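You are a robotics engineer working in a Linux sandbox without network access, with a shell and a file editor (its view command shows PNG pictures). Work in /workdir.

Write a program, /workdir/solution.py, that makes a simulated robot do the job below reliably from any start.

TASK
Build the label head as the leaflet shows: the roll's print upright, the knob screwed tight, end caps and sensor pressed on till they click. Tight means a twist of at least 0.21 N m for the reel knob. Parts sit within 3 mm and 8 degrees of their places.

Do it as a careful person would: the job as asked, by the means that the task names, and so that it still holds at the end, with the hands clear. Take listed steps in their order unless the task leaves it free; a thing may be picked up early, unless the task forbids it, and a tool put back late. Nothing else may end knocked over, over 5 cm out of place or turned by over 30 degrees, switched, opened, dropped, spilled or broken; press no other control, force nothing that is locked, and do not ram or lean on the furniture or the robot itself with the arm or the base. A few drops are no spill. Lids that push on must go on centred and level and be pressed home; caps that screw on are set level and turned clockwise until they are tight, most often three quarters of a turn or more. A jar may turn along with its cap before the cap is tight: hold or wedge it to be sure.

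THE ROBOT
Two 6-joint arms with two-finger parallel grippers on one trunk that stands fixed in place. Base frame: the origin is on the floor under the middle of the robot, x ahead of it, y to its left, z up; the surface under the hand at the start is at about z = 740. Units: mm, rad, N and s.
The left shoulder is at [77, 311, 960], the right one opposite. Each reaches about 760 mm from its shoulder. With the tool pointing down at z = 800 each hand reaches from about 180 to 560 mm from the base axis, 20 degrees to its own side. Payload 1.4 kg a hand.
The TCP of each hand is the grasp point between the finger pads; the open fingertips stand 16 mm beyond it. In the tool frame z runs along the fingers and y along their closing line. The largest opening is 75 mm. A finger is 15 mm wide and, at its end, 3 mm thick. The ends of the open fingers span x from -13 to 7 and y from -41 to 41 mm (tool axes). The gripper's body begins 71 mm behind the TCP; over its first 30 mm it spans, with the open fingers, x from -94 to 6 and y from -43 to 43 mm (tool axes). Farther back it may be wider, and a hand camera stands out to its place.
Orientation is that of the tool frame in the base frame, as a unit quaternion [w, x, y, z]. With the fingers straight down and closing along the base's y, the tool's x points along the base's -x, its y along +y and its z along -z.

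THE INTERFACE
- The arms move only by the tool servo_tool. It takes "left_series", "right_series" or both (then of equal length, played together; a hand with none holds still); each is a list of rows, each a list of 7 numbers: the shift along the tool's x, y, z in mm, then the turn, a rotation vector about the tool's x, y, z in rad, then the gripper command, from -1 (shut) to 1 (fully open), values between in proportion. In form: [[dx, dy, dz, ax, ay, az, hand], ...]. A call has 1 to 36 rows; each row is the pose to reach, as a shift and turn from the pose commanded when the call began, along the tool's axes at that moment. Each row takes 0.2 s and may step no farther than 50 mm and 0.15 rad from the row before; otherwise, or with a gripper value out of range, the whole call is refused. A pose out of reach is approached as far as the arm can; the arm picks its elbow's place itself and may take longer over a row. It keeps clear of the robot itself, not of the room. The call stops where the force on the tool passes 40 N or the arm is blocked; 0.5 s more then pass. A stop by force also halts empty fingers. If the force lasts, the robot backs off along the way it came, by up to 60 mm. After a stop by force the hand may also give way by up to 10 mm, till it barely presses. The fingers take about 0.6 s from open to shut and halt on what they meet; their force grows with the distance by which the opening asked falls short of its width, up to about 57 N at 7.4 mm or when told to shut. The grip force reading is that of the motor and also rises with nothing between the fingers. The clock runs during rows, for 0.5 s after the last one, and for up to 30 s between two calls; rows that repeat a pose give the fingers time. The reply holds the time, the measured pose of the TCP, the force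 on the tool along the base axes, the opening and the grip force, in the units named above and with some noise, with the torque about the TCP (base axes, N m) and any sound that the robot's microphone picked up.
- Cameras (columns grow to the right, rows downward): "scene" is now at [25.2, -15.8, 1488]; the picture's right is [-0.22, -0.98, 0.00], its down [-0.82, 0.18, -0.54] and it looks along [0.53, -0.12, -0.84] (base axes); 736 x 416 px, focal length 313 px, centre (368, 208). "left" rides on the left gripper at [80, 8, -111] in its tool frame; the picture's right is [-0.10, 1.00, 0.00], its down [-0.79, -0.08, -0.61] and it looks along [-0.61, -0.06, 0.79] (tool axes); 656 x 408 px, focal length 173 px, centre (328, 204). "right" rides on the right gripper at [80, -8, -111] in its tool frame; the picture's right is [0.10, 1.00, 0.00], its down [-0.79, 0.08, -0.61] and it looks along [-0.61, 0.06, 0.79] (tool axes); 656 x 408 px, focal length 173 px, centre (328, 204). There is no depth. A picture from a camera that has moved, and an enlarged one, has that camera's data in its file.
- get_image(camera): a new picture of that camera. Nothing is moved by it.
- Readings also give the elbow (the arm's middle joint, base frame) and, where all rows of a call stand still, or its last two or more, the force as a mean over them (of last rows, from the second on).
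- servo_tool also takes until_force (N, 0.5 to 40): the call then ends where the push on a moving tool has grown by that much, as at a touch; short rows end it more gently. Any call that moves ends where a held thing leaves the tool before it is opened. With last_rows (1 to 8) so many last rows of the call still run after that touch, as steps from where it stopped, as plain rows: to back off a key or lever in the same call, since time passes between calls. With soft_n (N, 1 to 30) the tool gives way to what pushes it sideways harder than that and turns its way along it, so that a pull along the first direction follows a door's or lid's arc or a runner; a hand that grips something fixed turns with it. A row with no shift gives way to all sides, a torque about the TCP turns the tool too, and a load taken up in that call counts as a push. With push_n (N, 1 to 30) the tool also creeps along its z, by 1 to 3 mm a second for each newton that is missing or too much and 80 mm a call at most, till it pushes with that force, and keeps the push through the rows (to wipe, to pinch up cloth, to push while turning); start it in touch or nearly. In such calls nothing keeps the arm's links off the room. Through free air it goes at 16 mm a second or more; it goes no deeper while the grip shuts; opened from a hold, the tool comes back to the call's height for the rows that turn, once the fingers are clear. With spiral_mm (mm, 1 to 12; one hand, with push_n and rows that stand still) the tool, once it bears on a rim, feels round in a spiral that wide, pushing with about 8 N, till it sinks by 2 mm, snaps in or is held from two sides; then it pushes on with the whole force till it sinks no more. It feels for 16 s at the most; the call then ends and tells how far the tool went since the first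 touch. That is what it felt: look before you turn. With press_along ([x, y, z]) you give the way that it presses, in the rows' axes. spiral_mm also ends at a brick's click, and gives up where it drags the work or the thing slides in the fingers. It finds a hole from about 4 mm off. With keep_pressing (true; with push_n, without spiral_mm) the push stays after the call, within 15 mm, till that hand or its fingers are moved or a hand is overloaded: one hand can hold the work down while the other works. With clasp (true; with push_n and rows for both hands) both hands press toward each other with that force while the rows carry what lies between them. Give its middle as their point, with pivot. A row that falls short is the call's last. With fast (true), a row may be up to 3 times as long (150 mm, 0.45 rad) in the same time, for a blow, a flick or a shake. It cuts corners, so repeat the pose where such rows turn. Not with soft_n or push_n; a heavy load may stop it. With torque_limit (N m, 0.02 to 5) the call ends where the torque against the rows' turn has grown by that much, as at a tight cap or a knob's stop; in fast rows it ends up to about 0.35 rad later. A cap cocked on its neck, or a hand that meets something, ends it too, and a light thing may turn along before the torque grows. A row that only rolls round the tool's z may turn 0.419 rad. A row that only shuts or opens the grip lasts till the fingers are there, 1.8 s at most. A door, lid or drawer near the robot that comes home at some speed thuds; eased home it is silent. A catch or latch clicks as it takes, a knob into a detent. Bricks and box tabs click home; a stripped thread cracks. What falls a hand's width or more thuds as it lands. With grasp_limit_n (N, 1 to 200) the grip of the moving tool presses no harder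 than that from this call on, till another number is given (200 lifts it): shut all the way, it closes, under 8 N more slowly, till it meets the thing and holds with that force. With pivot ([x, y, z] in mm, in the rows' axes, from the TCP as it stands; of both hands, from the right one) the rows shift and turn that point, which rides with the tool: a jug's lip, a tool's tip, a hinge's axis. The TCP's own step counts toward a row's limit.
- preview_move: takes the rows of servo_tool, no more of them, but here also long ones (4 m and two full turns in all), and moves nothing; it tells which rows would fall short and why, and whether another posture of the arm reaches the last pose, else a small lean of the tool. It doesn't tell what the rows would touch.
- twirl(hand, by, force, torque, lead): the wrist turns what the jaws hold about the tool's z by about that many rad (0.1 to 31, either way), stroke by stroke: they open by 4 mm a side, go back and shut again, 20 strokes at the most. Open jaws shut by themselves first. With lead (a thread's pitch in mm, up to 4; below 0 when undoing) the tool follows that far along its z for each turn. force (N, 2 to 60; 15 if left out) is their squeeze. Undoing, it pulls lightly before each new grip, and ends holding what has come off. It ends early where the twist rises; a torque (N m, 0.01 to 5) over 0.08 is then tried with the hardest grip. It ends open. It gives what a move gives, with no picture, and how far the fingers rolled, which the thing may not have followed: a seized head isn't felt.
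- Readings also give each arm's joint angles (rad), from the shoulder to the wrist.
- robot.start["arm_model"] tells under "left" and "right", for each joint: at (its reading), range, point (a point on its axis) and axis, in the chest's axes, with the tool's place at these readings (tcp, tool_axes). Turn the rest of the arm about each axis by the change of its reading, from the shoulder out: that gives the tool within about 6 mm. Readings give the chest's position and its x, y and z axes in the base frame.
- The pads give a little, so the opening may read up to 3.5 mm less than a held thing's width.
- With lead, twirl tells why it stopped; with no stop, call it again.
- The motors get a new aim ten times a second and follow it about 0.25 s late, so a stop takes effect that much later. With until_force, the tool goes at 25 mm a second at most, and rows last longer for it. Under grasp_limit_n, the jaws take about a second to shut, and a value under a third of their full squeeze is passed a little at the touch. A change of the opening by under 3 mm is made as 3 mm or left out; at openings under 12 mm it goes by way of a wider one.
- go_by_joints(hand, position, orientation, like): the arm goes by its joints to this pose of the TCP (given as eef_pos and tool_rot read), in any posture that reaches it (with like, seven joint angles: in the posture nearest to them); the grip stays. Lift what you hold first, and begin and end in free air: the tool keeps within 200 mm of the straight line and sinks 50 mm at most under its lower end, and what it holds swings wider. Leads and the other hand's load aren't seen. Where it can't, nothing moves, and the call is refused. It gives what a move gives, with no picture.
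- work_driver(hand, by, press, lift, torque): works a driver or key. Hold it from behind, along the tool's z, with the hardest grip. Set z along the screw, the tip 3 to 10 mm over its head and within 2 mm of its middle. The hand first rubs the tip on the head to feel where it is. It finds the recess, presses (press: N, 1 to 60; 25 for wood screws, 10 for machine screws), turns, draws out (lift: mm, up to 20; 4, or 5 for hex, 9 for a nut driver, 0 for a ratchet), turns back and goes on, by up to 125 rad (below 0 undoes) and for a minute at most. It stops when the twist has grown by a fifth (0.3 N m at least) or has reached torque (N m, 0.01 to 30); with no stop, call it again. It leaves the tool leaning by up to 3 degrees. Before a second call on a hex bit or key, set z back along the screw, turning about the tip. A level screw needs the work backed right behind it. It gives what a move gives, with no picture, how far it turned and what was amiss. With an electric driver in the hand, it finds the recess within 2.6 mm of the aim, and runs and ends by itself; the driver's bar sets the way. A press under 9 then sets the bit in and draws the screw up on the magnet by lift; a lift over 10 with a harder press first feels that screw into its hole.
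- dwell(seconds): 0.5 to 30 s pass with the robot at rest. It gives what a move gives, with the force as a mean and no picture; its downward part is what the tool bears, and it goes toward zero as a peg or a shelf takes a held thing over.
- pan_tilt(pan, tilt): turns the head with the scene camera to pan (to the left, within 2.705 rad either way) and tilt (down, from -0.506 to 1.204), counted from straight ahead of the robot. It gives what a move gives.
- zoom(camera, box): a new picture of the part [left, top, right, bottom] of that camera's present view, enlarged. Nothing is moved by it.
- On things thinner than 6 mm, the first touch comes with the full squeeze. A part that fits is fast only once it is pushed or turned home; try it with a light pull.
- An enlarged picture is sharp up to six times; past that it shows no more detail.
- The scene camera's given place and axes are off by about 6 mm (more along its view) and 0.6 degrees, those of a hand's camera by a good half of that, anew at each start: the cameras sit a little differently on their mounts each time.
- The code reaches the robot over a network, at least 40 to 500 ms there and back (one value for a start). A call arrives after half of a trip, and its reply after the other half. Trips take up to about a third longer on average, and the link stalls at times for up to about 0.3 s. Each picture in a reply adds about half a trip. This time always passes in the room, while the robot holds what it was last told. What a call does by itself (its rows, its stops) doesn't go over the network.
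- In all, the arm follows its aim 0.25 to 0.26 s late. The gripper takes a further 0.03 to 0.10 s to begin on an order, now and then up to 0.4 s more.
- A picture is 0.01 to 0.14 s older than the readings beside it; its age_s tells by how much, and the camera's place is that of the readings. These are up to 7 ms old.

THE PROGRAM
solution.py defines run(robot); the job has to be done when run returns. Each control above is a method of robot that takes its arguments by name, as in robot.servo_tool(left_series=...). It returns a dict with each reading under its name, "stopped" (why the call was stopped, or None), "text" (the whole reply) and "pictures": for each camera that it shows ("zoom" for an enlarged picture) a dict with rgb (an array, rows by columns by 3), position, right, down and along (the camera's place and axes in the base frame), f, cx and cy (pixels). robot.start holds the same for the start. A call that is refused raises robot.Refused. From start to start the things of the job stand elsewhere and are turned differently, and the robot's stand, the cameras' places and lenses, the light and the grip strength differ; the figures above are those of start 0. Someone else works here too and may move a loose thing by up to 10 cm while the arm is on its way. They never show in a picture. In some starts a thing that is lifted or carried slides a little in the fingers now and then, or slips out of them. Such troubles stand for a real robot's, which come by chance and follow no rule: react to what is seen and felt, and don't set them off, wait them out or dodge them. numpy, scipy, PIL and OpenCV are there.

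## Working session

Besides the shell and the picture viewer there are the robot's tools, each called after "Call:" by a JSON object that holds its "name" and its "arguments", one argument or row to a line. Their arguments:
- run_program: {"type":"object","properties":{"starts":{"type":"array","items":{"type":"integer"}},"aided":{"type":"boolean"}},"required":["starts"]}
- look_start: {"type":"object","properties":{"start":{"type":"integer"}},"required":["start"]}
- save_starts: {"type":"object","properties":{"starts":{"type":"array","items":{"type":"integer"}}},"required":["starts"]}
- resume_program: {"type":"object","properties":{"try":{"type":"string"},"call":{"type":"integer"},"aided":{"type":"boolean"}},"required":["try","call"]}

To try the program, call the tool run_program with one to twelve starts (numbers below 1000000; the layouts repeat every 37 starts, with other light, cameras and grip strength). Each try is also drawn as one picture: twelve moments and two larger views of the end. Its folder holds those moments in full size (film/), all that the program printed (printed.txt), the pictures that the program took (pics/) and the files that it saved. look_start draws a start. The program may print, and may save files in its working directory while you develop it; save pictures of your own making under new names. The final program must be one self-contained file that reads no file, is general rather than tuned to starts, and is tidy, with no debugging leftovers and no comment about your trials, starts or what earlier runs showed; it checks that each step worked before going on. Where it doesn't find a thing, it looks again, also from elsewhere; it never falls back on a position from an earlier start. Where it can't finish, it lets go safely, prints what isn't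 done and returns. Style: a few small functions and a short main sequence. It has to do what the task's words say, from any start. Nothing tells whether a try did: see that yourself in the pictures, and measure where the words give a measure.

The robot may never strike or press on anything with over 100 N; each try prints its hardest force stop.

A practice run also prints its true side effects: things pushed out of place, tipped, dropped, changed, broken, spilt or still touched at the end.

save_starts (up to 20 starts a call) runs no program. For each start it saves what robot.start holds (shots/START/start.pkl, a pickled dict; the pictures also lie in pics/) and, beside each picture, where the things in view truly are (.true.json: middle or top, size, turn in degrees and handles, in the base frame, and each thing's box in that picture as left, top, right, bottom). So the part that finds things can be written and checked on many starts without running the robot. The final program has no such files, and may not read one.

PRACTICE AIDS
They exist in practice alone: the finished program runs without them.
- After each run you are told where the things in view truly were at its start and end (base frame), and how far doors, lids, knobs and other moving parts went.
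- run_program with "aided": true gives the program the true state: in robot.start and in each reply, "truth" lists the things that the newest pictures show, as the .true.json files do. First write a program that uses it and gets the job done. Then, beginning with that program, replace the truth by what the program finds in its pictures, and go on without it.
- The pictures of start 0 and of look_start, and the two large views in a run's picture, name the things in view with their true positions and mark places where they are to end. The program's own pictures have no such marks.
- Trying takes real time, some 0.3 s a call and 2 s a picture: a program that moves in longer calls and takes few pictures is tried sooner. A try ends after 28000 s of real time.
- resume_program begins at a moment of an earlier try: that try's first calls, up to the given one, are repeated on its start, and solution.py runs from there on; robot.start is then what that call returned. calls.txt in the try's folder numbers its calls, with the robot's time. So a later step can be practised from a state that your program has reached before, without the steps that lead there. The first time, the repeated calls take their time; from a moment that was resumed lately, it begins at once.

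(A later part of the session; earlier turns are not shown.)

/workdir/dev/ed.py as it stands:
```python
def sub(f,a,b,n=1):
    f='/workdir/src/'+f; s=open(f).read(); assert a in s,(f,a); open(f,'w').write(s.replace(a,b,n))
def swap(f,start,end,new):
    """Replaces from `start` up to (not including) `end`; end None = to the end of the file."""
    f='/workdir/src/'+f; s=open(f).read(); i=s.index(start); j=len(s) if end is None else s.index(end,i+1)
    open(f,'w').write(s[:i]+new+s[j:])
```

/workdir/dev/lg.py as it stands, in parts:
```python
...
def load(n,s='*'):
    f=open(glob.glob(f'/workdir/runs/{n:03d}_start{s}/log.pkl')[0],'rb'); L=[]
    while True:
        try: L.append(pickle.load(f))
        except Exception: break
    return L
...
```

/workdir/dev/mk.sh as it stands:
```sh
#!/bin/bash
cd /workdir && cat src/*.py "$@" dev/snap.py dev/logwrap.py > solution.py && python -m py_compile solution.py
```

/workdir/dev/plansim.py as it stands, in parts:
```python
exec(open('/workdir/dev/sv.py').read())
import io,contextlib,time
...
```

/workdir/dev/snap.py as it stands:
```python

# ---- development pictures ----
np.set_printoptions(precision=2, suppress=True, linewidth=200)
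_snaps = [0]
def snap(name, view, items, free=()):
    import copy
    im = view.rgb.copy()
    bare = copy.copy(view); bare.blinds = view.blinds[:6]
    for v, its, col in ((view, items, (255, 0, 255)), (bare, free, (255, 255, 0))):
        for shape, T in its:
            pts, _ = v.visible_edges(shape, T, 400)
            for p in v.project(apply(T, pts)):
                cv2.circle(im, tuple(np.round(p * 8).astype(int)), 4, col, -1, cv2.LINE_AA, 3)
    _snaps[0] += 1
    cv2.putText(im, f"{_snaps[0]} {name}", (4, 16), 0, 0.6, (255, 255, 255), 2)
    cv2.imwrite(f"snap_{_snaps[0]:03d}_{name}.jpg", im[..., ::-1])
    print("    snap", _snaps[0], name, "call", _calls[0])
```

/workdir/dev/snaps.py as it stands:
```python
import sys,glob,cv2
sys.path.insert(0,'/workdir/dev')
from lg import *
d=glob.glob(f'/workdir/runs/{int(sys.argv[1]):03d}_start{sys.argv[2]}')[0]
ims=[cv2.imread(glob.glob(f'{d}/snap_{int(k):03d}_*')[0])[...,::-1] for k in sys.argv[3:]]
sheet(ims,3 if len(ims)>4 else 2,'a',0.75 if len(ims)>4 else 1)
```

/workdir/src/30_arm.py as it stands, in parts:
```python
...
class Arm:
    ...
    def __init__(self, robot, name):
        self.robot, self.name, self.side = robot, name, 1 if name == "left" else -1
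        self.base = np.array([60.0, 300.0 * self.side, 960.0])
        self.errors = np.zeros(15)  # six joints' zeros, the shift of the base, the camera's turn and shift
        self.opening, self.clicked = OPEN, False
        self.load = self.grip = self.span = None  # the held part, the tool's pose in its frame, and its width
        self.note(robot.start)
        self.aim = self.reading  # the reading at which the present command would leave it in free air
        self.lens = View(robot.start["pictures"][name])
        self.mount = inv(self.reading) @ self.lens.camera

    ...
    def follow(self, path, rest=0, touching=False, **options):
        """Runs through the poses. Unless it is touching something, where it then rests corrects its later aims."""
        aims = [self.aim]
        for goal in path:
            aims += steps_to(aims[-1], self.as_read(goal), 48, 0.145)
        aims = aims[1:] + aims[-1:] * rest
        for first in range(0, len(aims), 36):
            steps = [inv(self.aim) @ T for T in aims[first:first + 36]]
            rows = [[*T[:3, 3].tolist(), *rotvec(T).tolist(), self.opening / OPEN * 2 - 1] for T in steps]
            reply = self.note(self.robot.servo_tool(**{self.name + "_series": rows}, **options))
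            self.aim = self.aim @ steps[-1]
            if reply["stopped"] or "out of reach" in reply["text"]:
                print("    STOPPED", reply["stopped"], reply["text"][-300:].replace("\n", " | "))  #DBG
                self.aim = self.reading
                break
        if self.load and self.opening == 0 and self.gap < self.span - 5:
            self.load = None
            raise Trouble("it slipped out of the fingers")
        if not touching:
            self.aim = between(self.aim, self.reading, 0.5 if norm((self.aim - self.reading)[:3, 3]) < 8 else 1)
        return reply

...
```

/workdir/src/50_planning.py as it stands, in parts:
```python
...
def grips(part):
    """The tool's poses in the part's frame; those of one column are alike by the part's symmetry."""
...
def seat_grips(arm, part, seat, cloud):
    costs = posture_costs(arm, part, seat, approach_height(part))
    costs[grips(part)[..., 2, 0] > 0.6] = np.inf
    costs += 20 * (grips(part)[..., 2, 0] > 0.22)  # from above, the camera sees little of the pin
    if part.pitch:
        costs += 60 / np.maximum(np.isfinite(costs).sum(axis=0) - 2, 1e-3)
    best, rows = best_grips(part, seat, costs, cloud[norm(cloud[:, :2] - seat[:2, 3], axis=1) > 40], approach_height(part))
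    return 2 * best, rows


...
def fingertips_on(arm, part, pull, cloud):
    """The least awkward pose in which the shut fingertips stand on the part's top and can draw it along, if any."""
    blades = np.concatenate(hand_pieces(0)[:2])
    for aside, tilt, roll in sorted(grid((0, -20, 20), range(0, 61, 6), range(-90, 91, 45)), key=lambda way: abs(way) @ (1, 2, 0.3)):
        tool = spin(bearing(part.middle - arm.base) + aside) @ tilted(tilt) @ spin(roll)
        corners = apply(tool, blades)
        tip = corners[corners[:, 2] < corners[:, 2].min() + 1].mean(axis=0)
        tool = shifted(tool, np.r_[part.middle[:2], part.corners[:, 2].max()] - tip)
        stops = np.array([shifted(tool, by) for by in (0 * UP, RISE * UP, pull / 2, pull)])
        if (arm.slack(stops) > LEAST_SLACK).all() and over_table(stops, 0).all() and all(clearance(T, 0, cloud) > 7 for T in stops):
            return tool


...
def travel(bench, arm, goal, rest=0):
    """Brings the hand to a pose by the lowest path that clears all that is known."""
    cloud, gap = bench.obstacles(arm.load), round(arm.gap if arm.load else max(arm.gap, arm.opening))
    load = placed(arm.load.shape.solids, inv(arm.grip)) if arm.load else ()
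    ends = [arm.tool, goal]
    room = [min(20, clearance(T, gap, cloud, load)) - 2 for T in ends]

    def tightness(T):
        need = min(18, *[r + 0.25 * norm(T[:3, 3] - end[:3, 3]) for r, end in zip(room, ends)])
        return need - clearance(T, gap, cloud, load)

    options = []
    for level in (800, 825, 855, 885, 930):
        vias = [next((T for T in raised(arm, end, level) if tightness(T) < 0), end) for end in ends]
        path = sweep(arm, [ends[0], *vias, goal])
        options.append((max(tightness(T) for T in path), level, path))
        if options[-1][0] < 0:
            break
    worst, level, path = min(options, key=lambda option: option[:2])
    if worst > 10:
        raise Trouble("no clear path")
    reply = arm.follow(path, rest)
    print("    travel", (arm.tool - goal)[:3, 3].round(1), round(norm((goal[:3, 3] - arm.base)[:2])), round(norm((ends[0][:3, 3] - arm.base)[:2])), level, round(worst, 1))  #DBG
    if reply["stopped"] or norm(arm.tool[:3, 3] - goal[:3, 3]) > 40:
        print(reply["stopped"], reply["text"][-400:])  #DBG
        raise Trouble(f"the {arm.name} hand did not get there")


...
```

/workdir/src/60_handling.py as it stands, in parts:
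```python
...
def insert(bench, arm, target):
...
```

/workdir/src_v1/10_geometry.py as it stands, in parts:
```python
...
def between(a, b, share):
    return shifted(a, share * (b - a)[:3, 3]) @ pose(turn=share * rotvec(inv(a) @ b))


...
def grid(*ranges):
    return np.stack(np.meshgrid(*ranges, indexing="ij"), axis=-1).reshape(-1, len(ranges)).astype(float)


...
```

```bash
cd /workdir; cat > /tmp/e.py <<'E'
import sys; sys.path.insert(0,'/workdir/dev')
from ed import *
sub('50_planning.py','''    for aside, tilt, roll in sorted(grid((0, -20, 20), range(0, 61, 6), range(-90, 91, 45)), key=lambda way: abs(way) @ (1, 2, 0.3)):
''','''    ways = np.r_[grid(range(-30, 31, 10), range(0, 41, 4), [0]), grid(range(-30, 31, 10), range(0, 61, 4), (-90, 90))]
    for aside, tilt, roll in sorted(ways, key=lambda way: abs(way) @ (1, 2, 0.3)):  # in other ways the pads don't touch
''')
sub('30_arm.py','''        self.aim = self.reading  # the reading at which the present command would leave it in free air
''','''        self.command = self.reading  # the pose that it was last told
        self.aim = self.reading  # the reading at which that would leave it here, in free air
''')
sub('30_arm.py','''            self.aim = self.aim @ steps[-1]
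''','''            self.aim, self.command = self.aim @ steps[-1], self.command @ steps[-1]
''')
sub('30_arm.py','''                self.aim = self.reading
                break''','''                self.aim = self.command = self.reading
                break''')
sub('30_arm.py','''            self.aim = between(self.aim, self.reading, 0.5 if''','''            self.command = between(self.command, self.reading, 0.08)
            self.aim = between(self.aim, self.reading, 0.5 if''')
sub('50_planning.py','''    reply = arm.follow(path, rest)
''','''    arm.aim = arm.command
    reply = arm.follow(path, rest)
''')
E
python /tmp/e.py; python dev/plansim.py 6 10 13 19; awk '/plan gap sensor right tilt -39/,/does not go on/' runs/020_start19/printed.txt | grep -E 'held|plate|off|bear|snap.*(held|wide)|grip' | cut -c1-140 | head -40
```

```text
6 16s l0(0) l0(0) l0(0) l6(11) l18(5) l0(0) r36(16) r24(7) r24(7) r30(12) r6(0) DRAG:sensor@664r36/-0.6/160 r54(33)l6(1)
10 19s l30(11) l30(11) r0(0) l30(7)r6(9) l0(0)r24(7) l42(14)r0(2) r18(7) DRAG:cap@736r56/0.8/180 r48(29) r42(37) r30(21) r36(24) r48(16)r24(7)
13 19s l24(7) l36(15) r18(4) l30(30) r12(2) l18(5) DRAG:cap@668r36/-0.6/120 l48(28) r0(0) r0(0) r0(1) r42(37) r0(0)r-39(29)
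19 14s l42(21) r0(2) l24(8) r12(11) l0(0)r6(0) r12(4) r6(5) r0(0) r0(0) r0(1) r0(0) DRAG:sensor@574r24/0.0/140 r-39(31)
  grip 33.6 33.3
  held gap sensor [-0.41  0.15 -0.42] [ 0.25 -0.39 -0.01] 0.91 0.91
    snap 109 held call 458
  held gap sensor [ 1.11 -0.7  -2.4 ] [-0.12 -4.4   0.13] 0.86 0.87
    snap 110 held call 462
  plate [ 0.33 -0.26  0.37] [ 0.01  0.27 -0.21] 0.76
    snap 111 wide call 462
  held gap sensor [ 0.26 -0.05 -0.3 ] [ 0.01 -0.    0.02] 0.83 0.84
    snap 112 held call 466
  plate [ 0.72 -1.39  0.78] [ 0.01  0.3  -0.21] 0.83
    snap 113 wide call 466
  off [1.55 0.44 0.92] [-0.2  -0.19  0.52]
  bear 4.0 3.0 [ 1.22 -4.18  7.6 ] [-0.6  -0.46  0.03] [-1.2 -0.3  4.5] False
  held gap sensor [-0.08  0.05  0.08] [ 0.01  0.   -0.02] 0.82 0.83
    snap 114 held call 474
  plate [-0.37  0.86  0.74] [-0.06  0.29  0.09] 0.82
    snap 115 wide call 474
  off [-0.73 -1.26 -0.65] [ 0.19 -0.41  0.03]
  bear 4.0 3.0 [ 0.63 -1.03  7.78] [-0.71 -0.05 -0.48] [-1.2  0.2  3.1] False
  held gap sensor [ 0.07 -0.14 -0.08] [-0.04  0.05  0.01] 0.86 0.87
    snap 116 held call 483
  plate [ 0.43 -0.79  0.85] [-0.06  0.22 -0.15] 0.81
    snap 117 wide call 483
  off [ 0.99  1.66 -0.46] [ 0.28 -0.3   0.28]
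  bear 4.0 3.0 [ 1.   -4.56  7.75] [-0.98 -0.07  0.05] [ 0.1 -0.8  2.3] False
  held gap sensor [-0.09  0.17  0.09] [ 0.04 -0.04 -0.02] 0.82 0.82
    snap 118 held call 490
  plate [-0.6   1.72  0.69] [-0.06  0.23  0.2 ] 0.79
    snap 119 wide call 490
  off [-1.36 -2.33 -0.02] [-0.03  0.13 -0.15]
  bear 4.0 3.0 [ 0.45 -2.43  7.83] [-0.52  0.06  0.3 ] [-0.7  0.4  3.6] False
  held gap sensor [ 0.1  -0.04 -0.11] [ 0.1  -0.01 -0.01] 0.83 0.82
    snap 120 held call 497
  plate [ 0.69 -1.78  0.86] [ 0.01  0.28 -0.09] 0.83
    snap 121 wide call 497
  off [ 0.86  0.39 -0.4 ] [ 0.13  0.11 -0.01]
  bear 4.0 3.0 [ 2.19 -3.67  7.74] [-0.71 -0.49  0.48] [0.4 0.6 3.2] False
  held gap sensor [-0.02  0.05  0.02] [ 0.08 -0.01 -0.01] 0.81 0.8
    snap 122 held call 503
  plate [-0.83  1.53  0.63] [-0.08  0.26  0.08] 0.82
```

```bash
cd /workdir; python dev/snaps.py 20 19 109 112 115 117
```

```text
(no output)
```

View /workdir/pics/a.png

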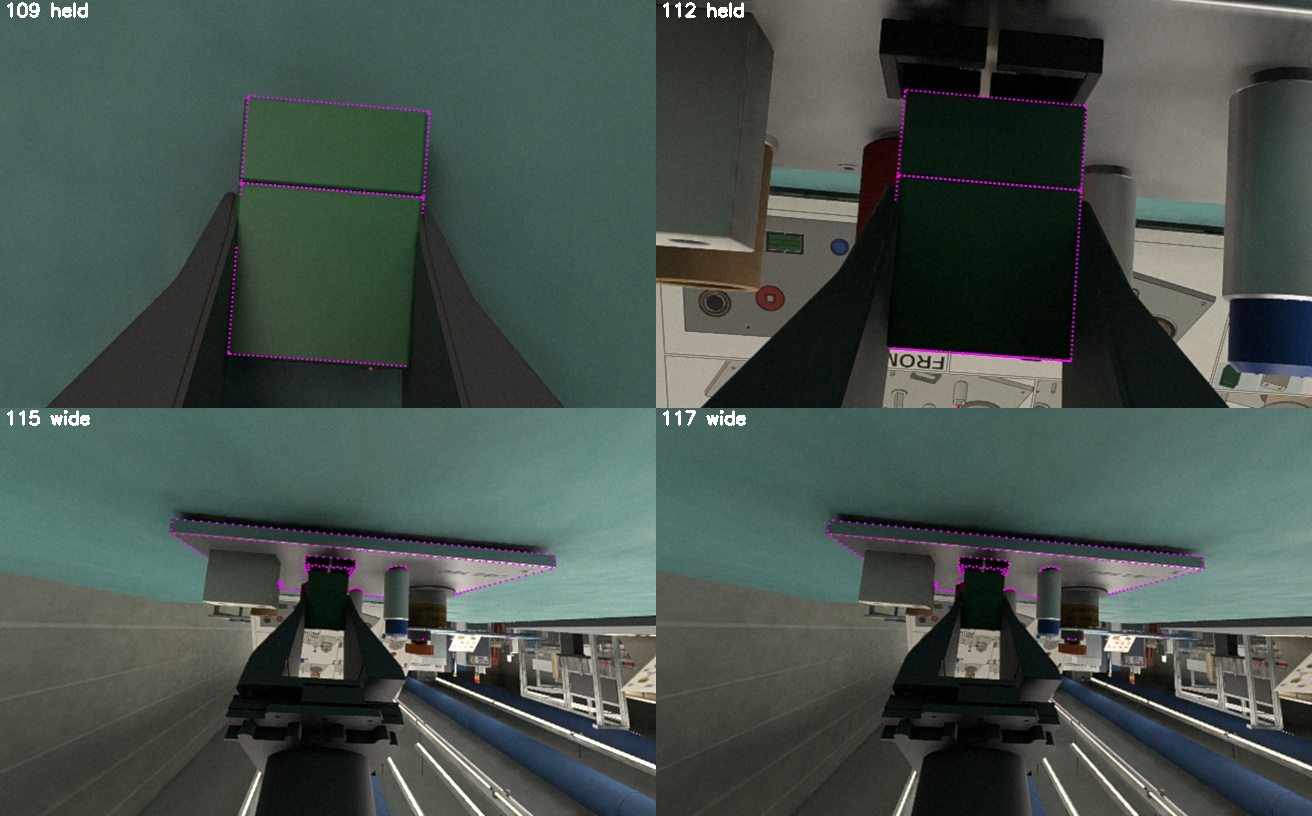

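```bash
cd /workdir; cat > /tmp/e.py <<'E'
import sys; sys.path.insert(0,'/workdir/dev')
from ed import *
sub('50_planning.py','''    costs += 20 * (grips(part)[..., 2, 0] > 0.22)  # from above, the camera sees little of the pin
''','''    costs += 20 * (abs(grips(part)[..., 2, 0] + 0.23) > 0.45)  # from above or edge-on, the camera judges poorly
''')
E
python /tmp/e.py; ls pics | head -50; python - <<'E'
import json
d=json.load(open('/workdir/shots/13/pics/000_scene.true.json'))
d=d if isinstance(d,list) else d.get('things',d)
for t in d: print(json.dumps(t)[:400])
E
```

```text
a.png
all0.png
all1.png
b.png
l1.png
l2.png
{"name": "label head plate", "centre": [484.0, -117.0, 786.0], "size": [280.0, 150.0, 92.0], "yaw": -90.0, "tilt": 0, "foot_top_z": [740.0, 832.0], "box": [348, 186, 438, 232]}
{"name": "reel hub", "centre": [447.0, 146.0, 762.0], "size": [76.0, 74.0, 44.0], "yaw": 102.0, "tilt": 0, "foot_top_z": [740.0, 784.0], "box": [300, 216, 324, 237]}
{"name": "narrow label roll", "centre": [638.0, 84.0, 760.0], "size": [58.0, 57.0, 40.0], "yaw": -38.0, "tilt": 0, "foot_top_z": [740.0, 780.0], "box": [320, 165, 338, 185]}
{"name": "reel disc", "centre": [336.0, -31.0, 747.0], "size": [76.0, 74.0, 15.0], "yaw": 43.0, "tilt": 0, "foot_top_z": [740.0, 755.0], "box": [357, 241, 382, 265]}
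{"name": "guide roller", "centre": [434.0, 49.0, 761.0], "size": [20.0, 20.0, 42.0], "yaw": 93.0, "tilt": 0, "foot_top_z": [740.0, 782.0], "box": [338, 218, 345, 229]}
{"name": "guide roller", "centre": [560.0, 85.0, 761.0], "size": [20.0, 20.0, 42.0], "yaw": 102.0, "tilt": 0, "foot_top_z": [740.0, 782.0], "box": [325, 186, 333, 198]}
{"name": "drive roller", "centre": [333.0, -134.0, 761.0], "size": [32.0, 32.0, 42.0], "yaw": -68.0, "tilt": 0, "foot_top_z": [740.0, 782.0], "box": [398, 240, 411, 255]}
{"name": "card core", "centre": [466.0, -384.0, 761.0], "size": [33.0, 33.0, 42.0], "yaw": -13.0, "tilt": 0, "foot_top_z": [740.0, 782.0], "box": [465, 201, 476, 211]}
{"name": "peel block", "centre": [678.0, -131.0, 761.0], "size": [52.0, 18.0, 42.0], "yaw": -78.0, "tilt": 0, "foot_top_z": [740.0, 782.0], "box": [380, 154, 395, 168]}
{"name": "reel knob", "centre": [639.0, 178.0, 748.0], "size": [32.0, 32.0, 17.0], "yaw": 63.0, "tilt": 0, "foot_top_z": [740.0, 757.0], "box": [298, 174, 308, 183]}
{"name": "end cap", "centre": [683.0, -60.0, 747.0], "size": [18.0, 18.0, 14.0], "yaw": 106.0, "tilt": 0, "foot_top_z": [740.0, 754.0]}
{"name": "end cap", "centre": [540.0, -293.0, 747.0], "size": [18.0, 18.0, 14.0], "yaw": -95.0, "tilt": 0, "foot_top_z": [740.0, 754.0]}
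{"name": "gap sensor", "centre": [479.0, -453.0, 749.0], "size": [34.0, 18.0, 48.0], "yaw": 10.0, "tilt": 90, "foot_top_z": [740.0, 758.0]}
```

View /workdir/pics/l2.png

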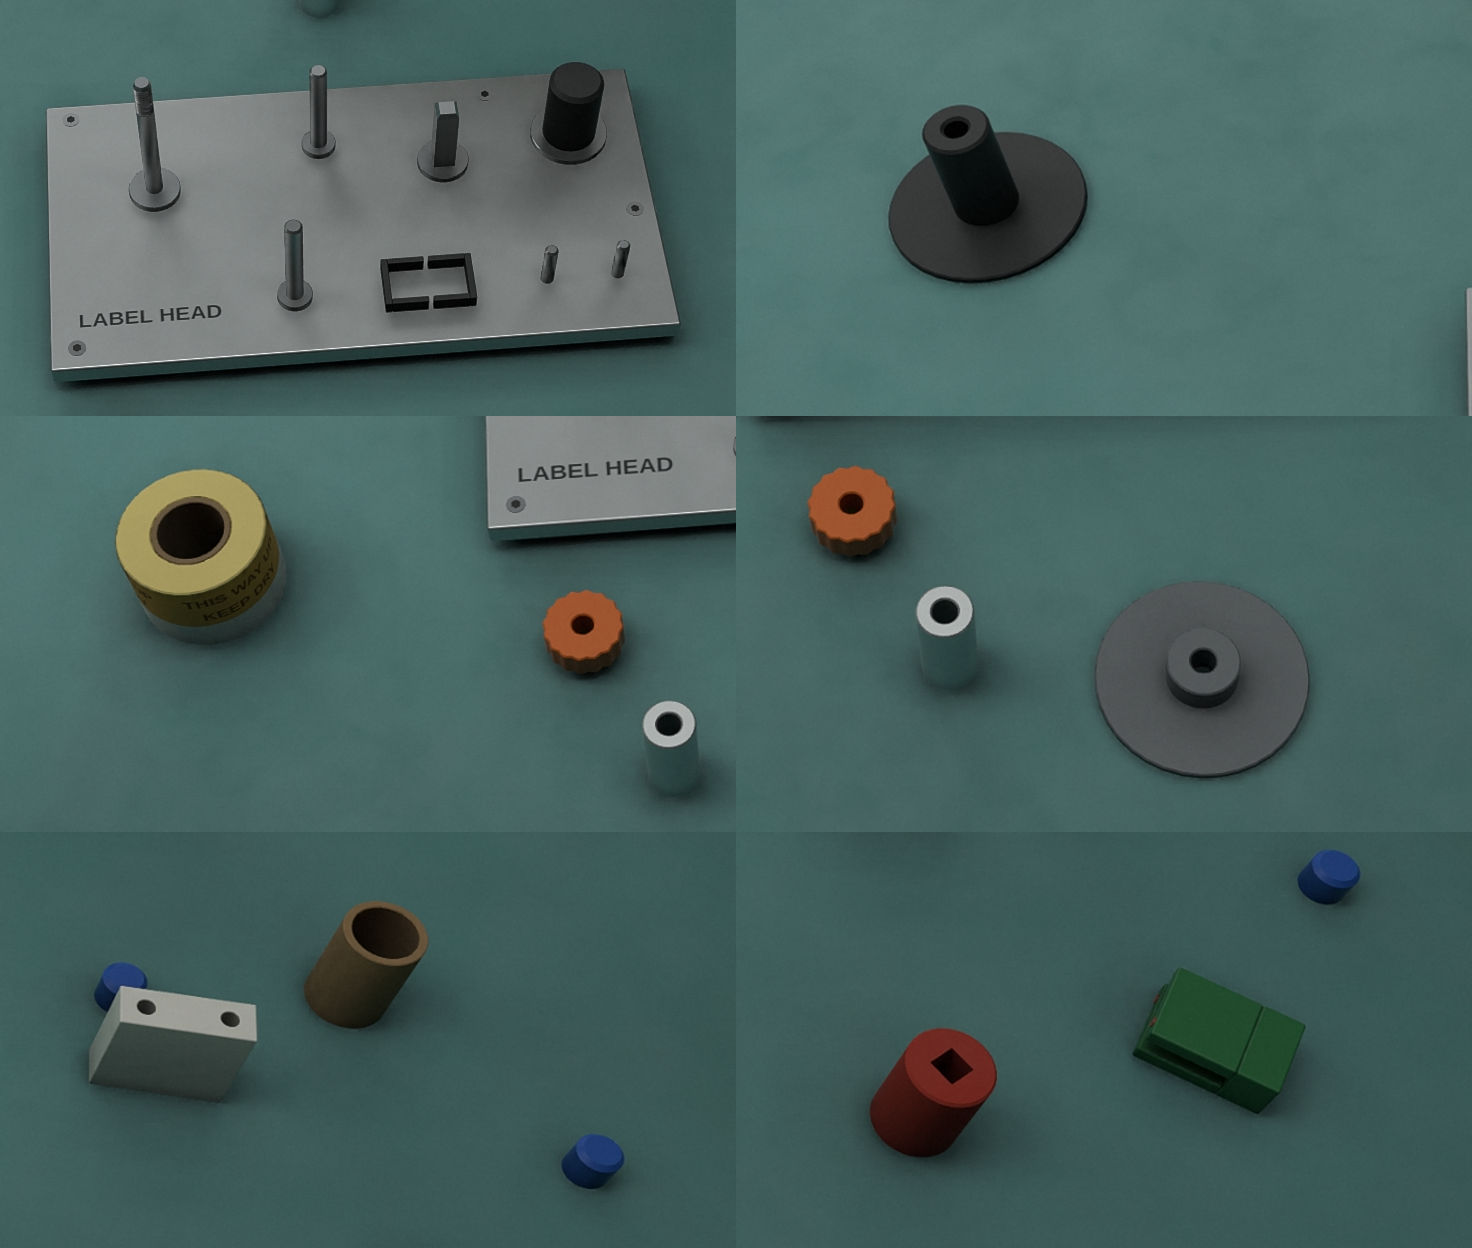

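```bash
cd /workdir; cat > dev/res.py <<'E'
"""res.py RUN: how each start of a run ended, from the printed text and the logs."""
import sys,glob,re
for d in sorted(glob.glob(f'/workdir/runs/{int(sys.argv[1]):03d}_start*'),key=lambda d:int(d.split('start')[1])):
    t=open(d+'/printed.txt').read().splitlines()
    print('==',d.split('/')[-1],'seated',sum(l.startswith('  seated') for l in t),'plans',sum(l.startswith('  plan') for l in t),'tries',sum(l.startswith('  off') for l in t),
          'travel',max([max(abs(float(x)) for x in l.split('[')[1].split(']')[0].split()) for l in t if l.startswith('    travel')]+[0]),
          'worst',max([float(l.split()[-1]) for l in t if l.startswith('    travel')]+[-99]))
    for l in t:
        if re.match(r'The |Stopped|Traceback|\w*Error|  dragged|    HEARD (?!snap)',l) or (l.startswith('    STOPPED') and 'torque grew' not in l): print('   ',l[:150])
        if l.startswith('  held'):
            v=[[float(x) for x in p.split(']')[0].split()] for p in l.split('[')[1:]]
            if max(map(abs,v[0]))>2.2 or max(map(abs,v[1]))>3.5: print('   ',l[:150])
E
dev/mk.sh
```

```text
(no output)
```

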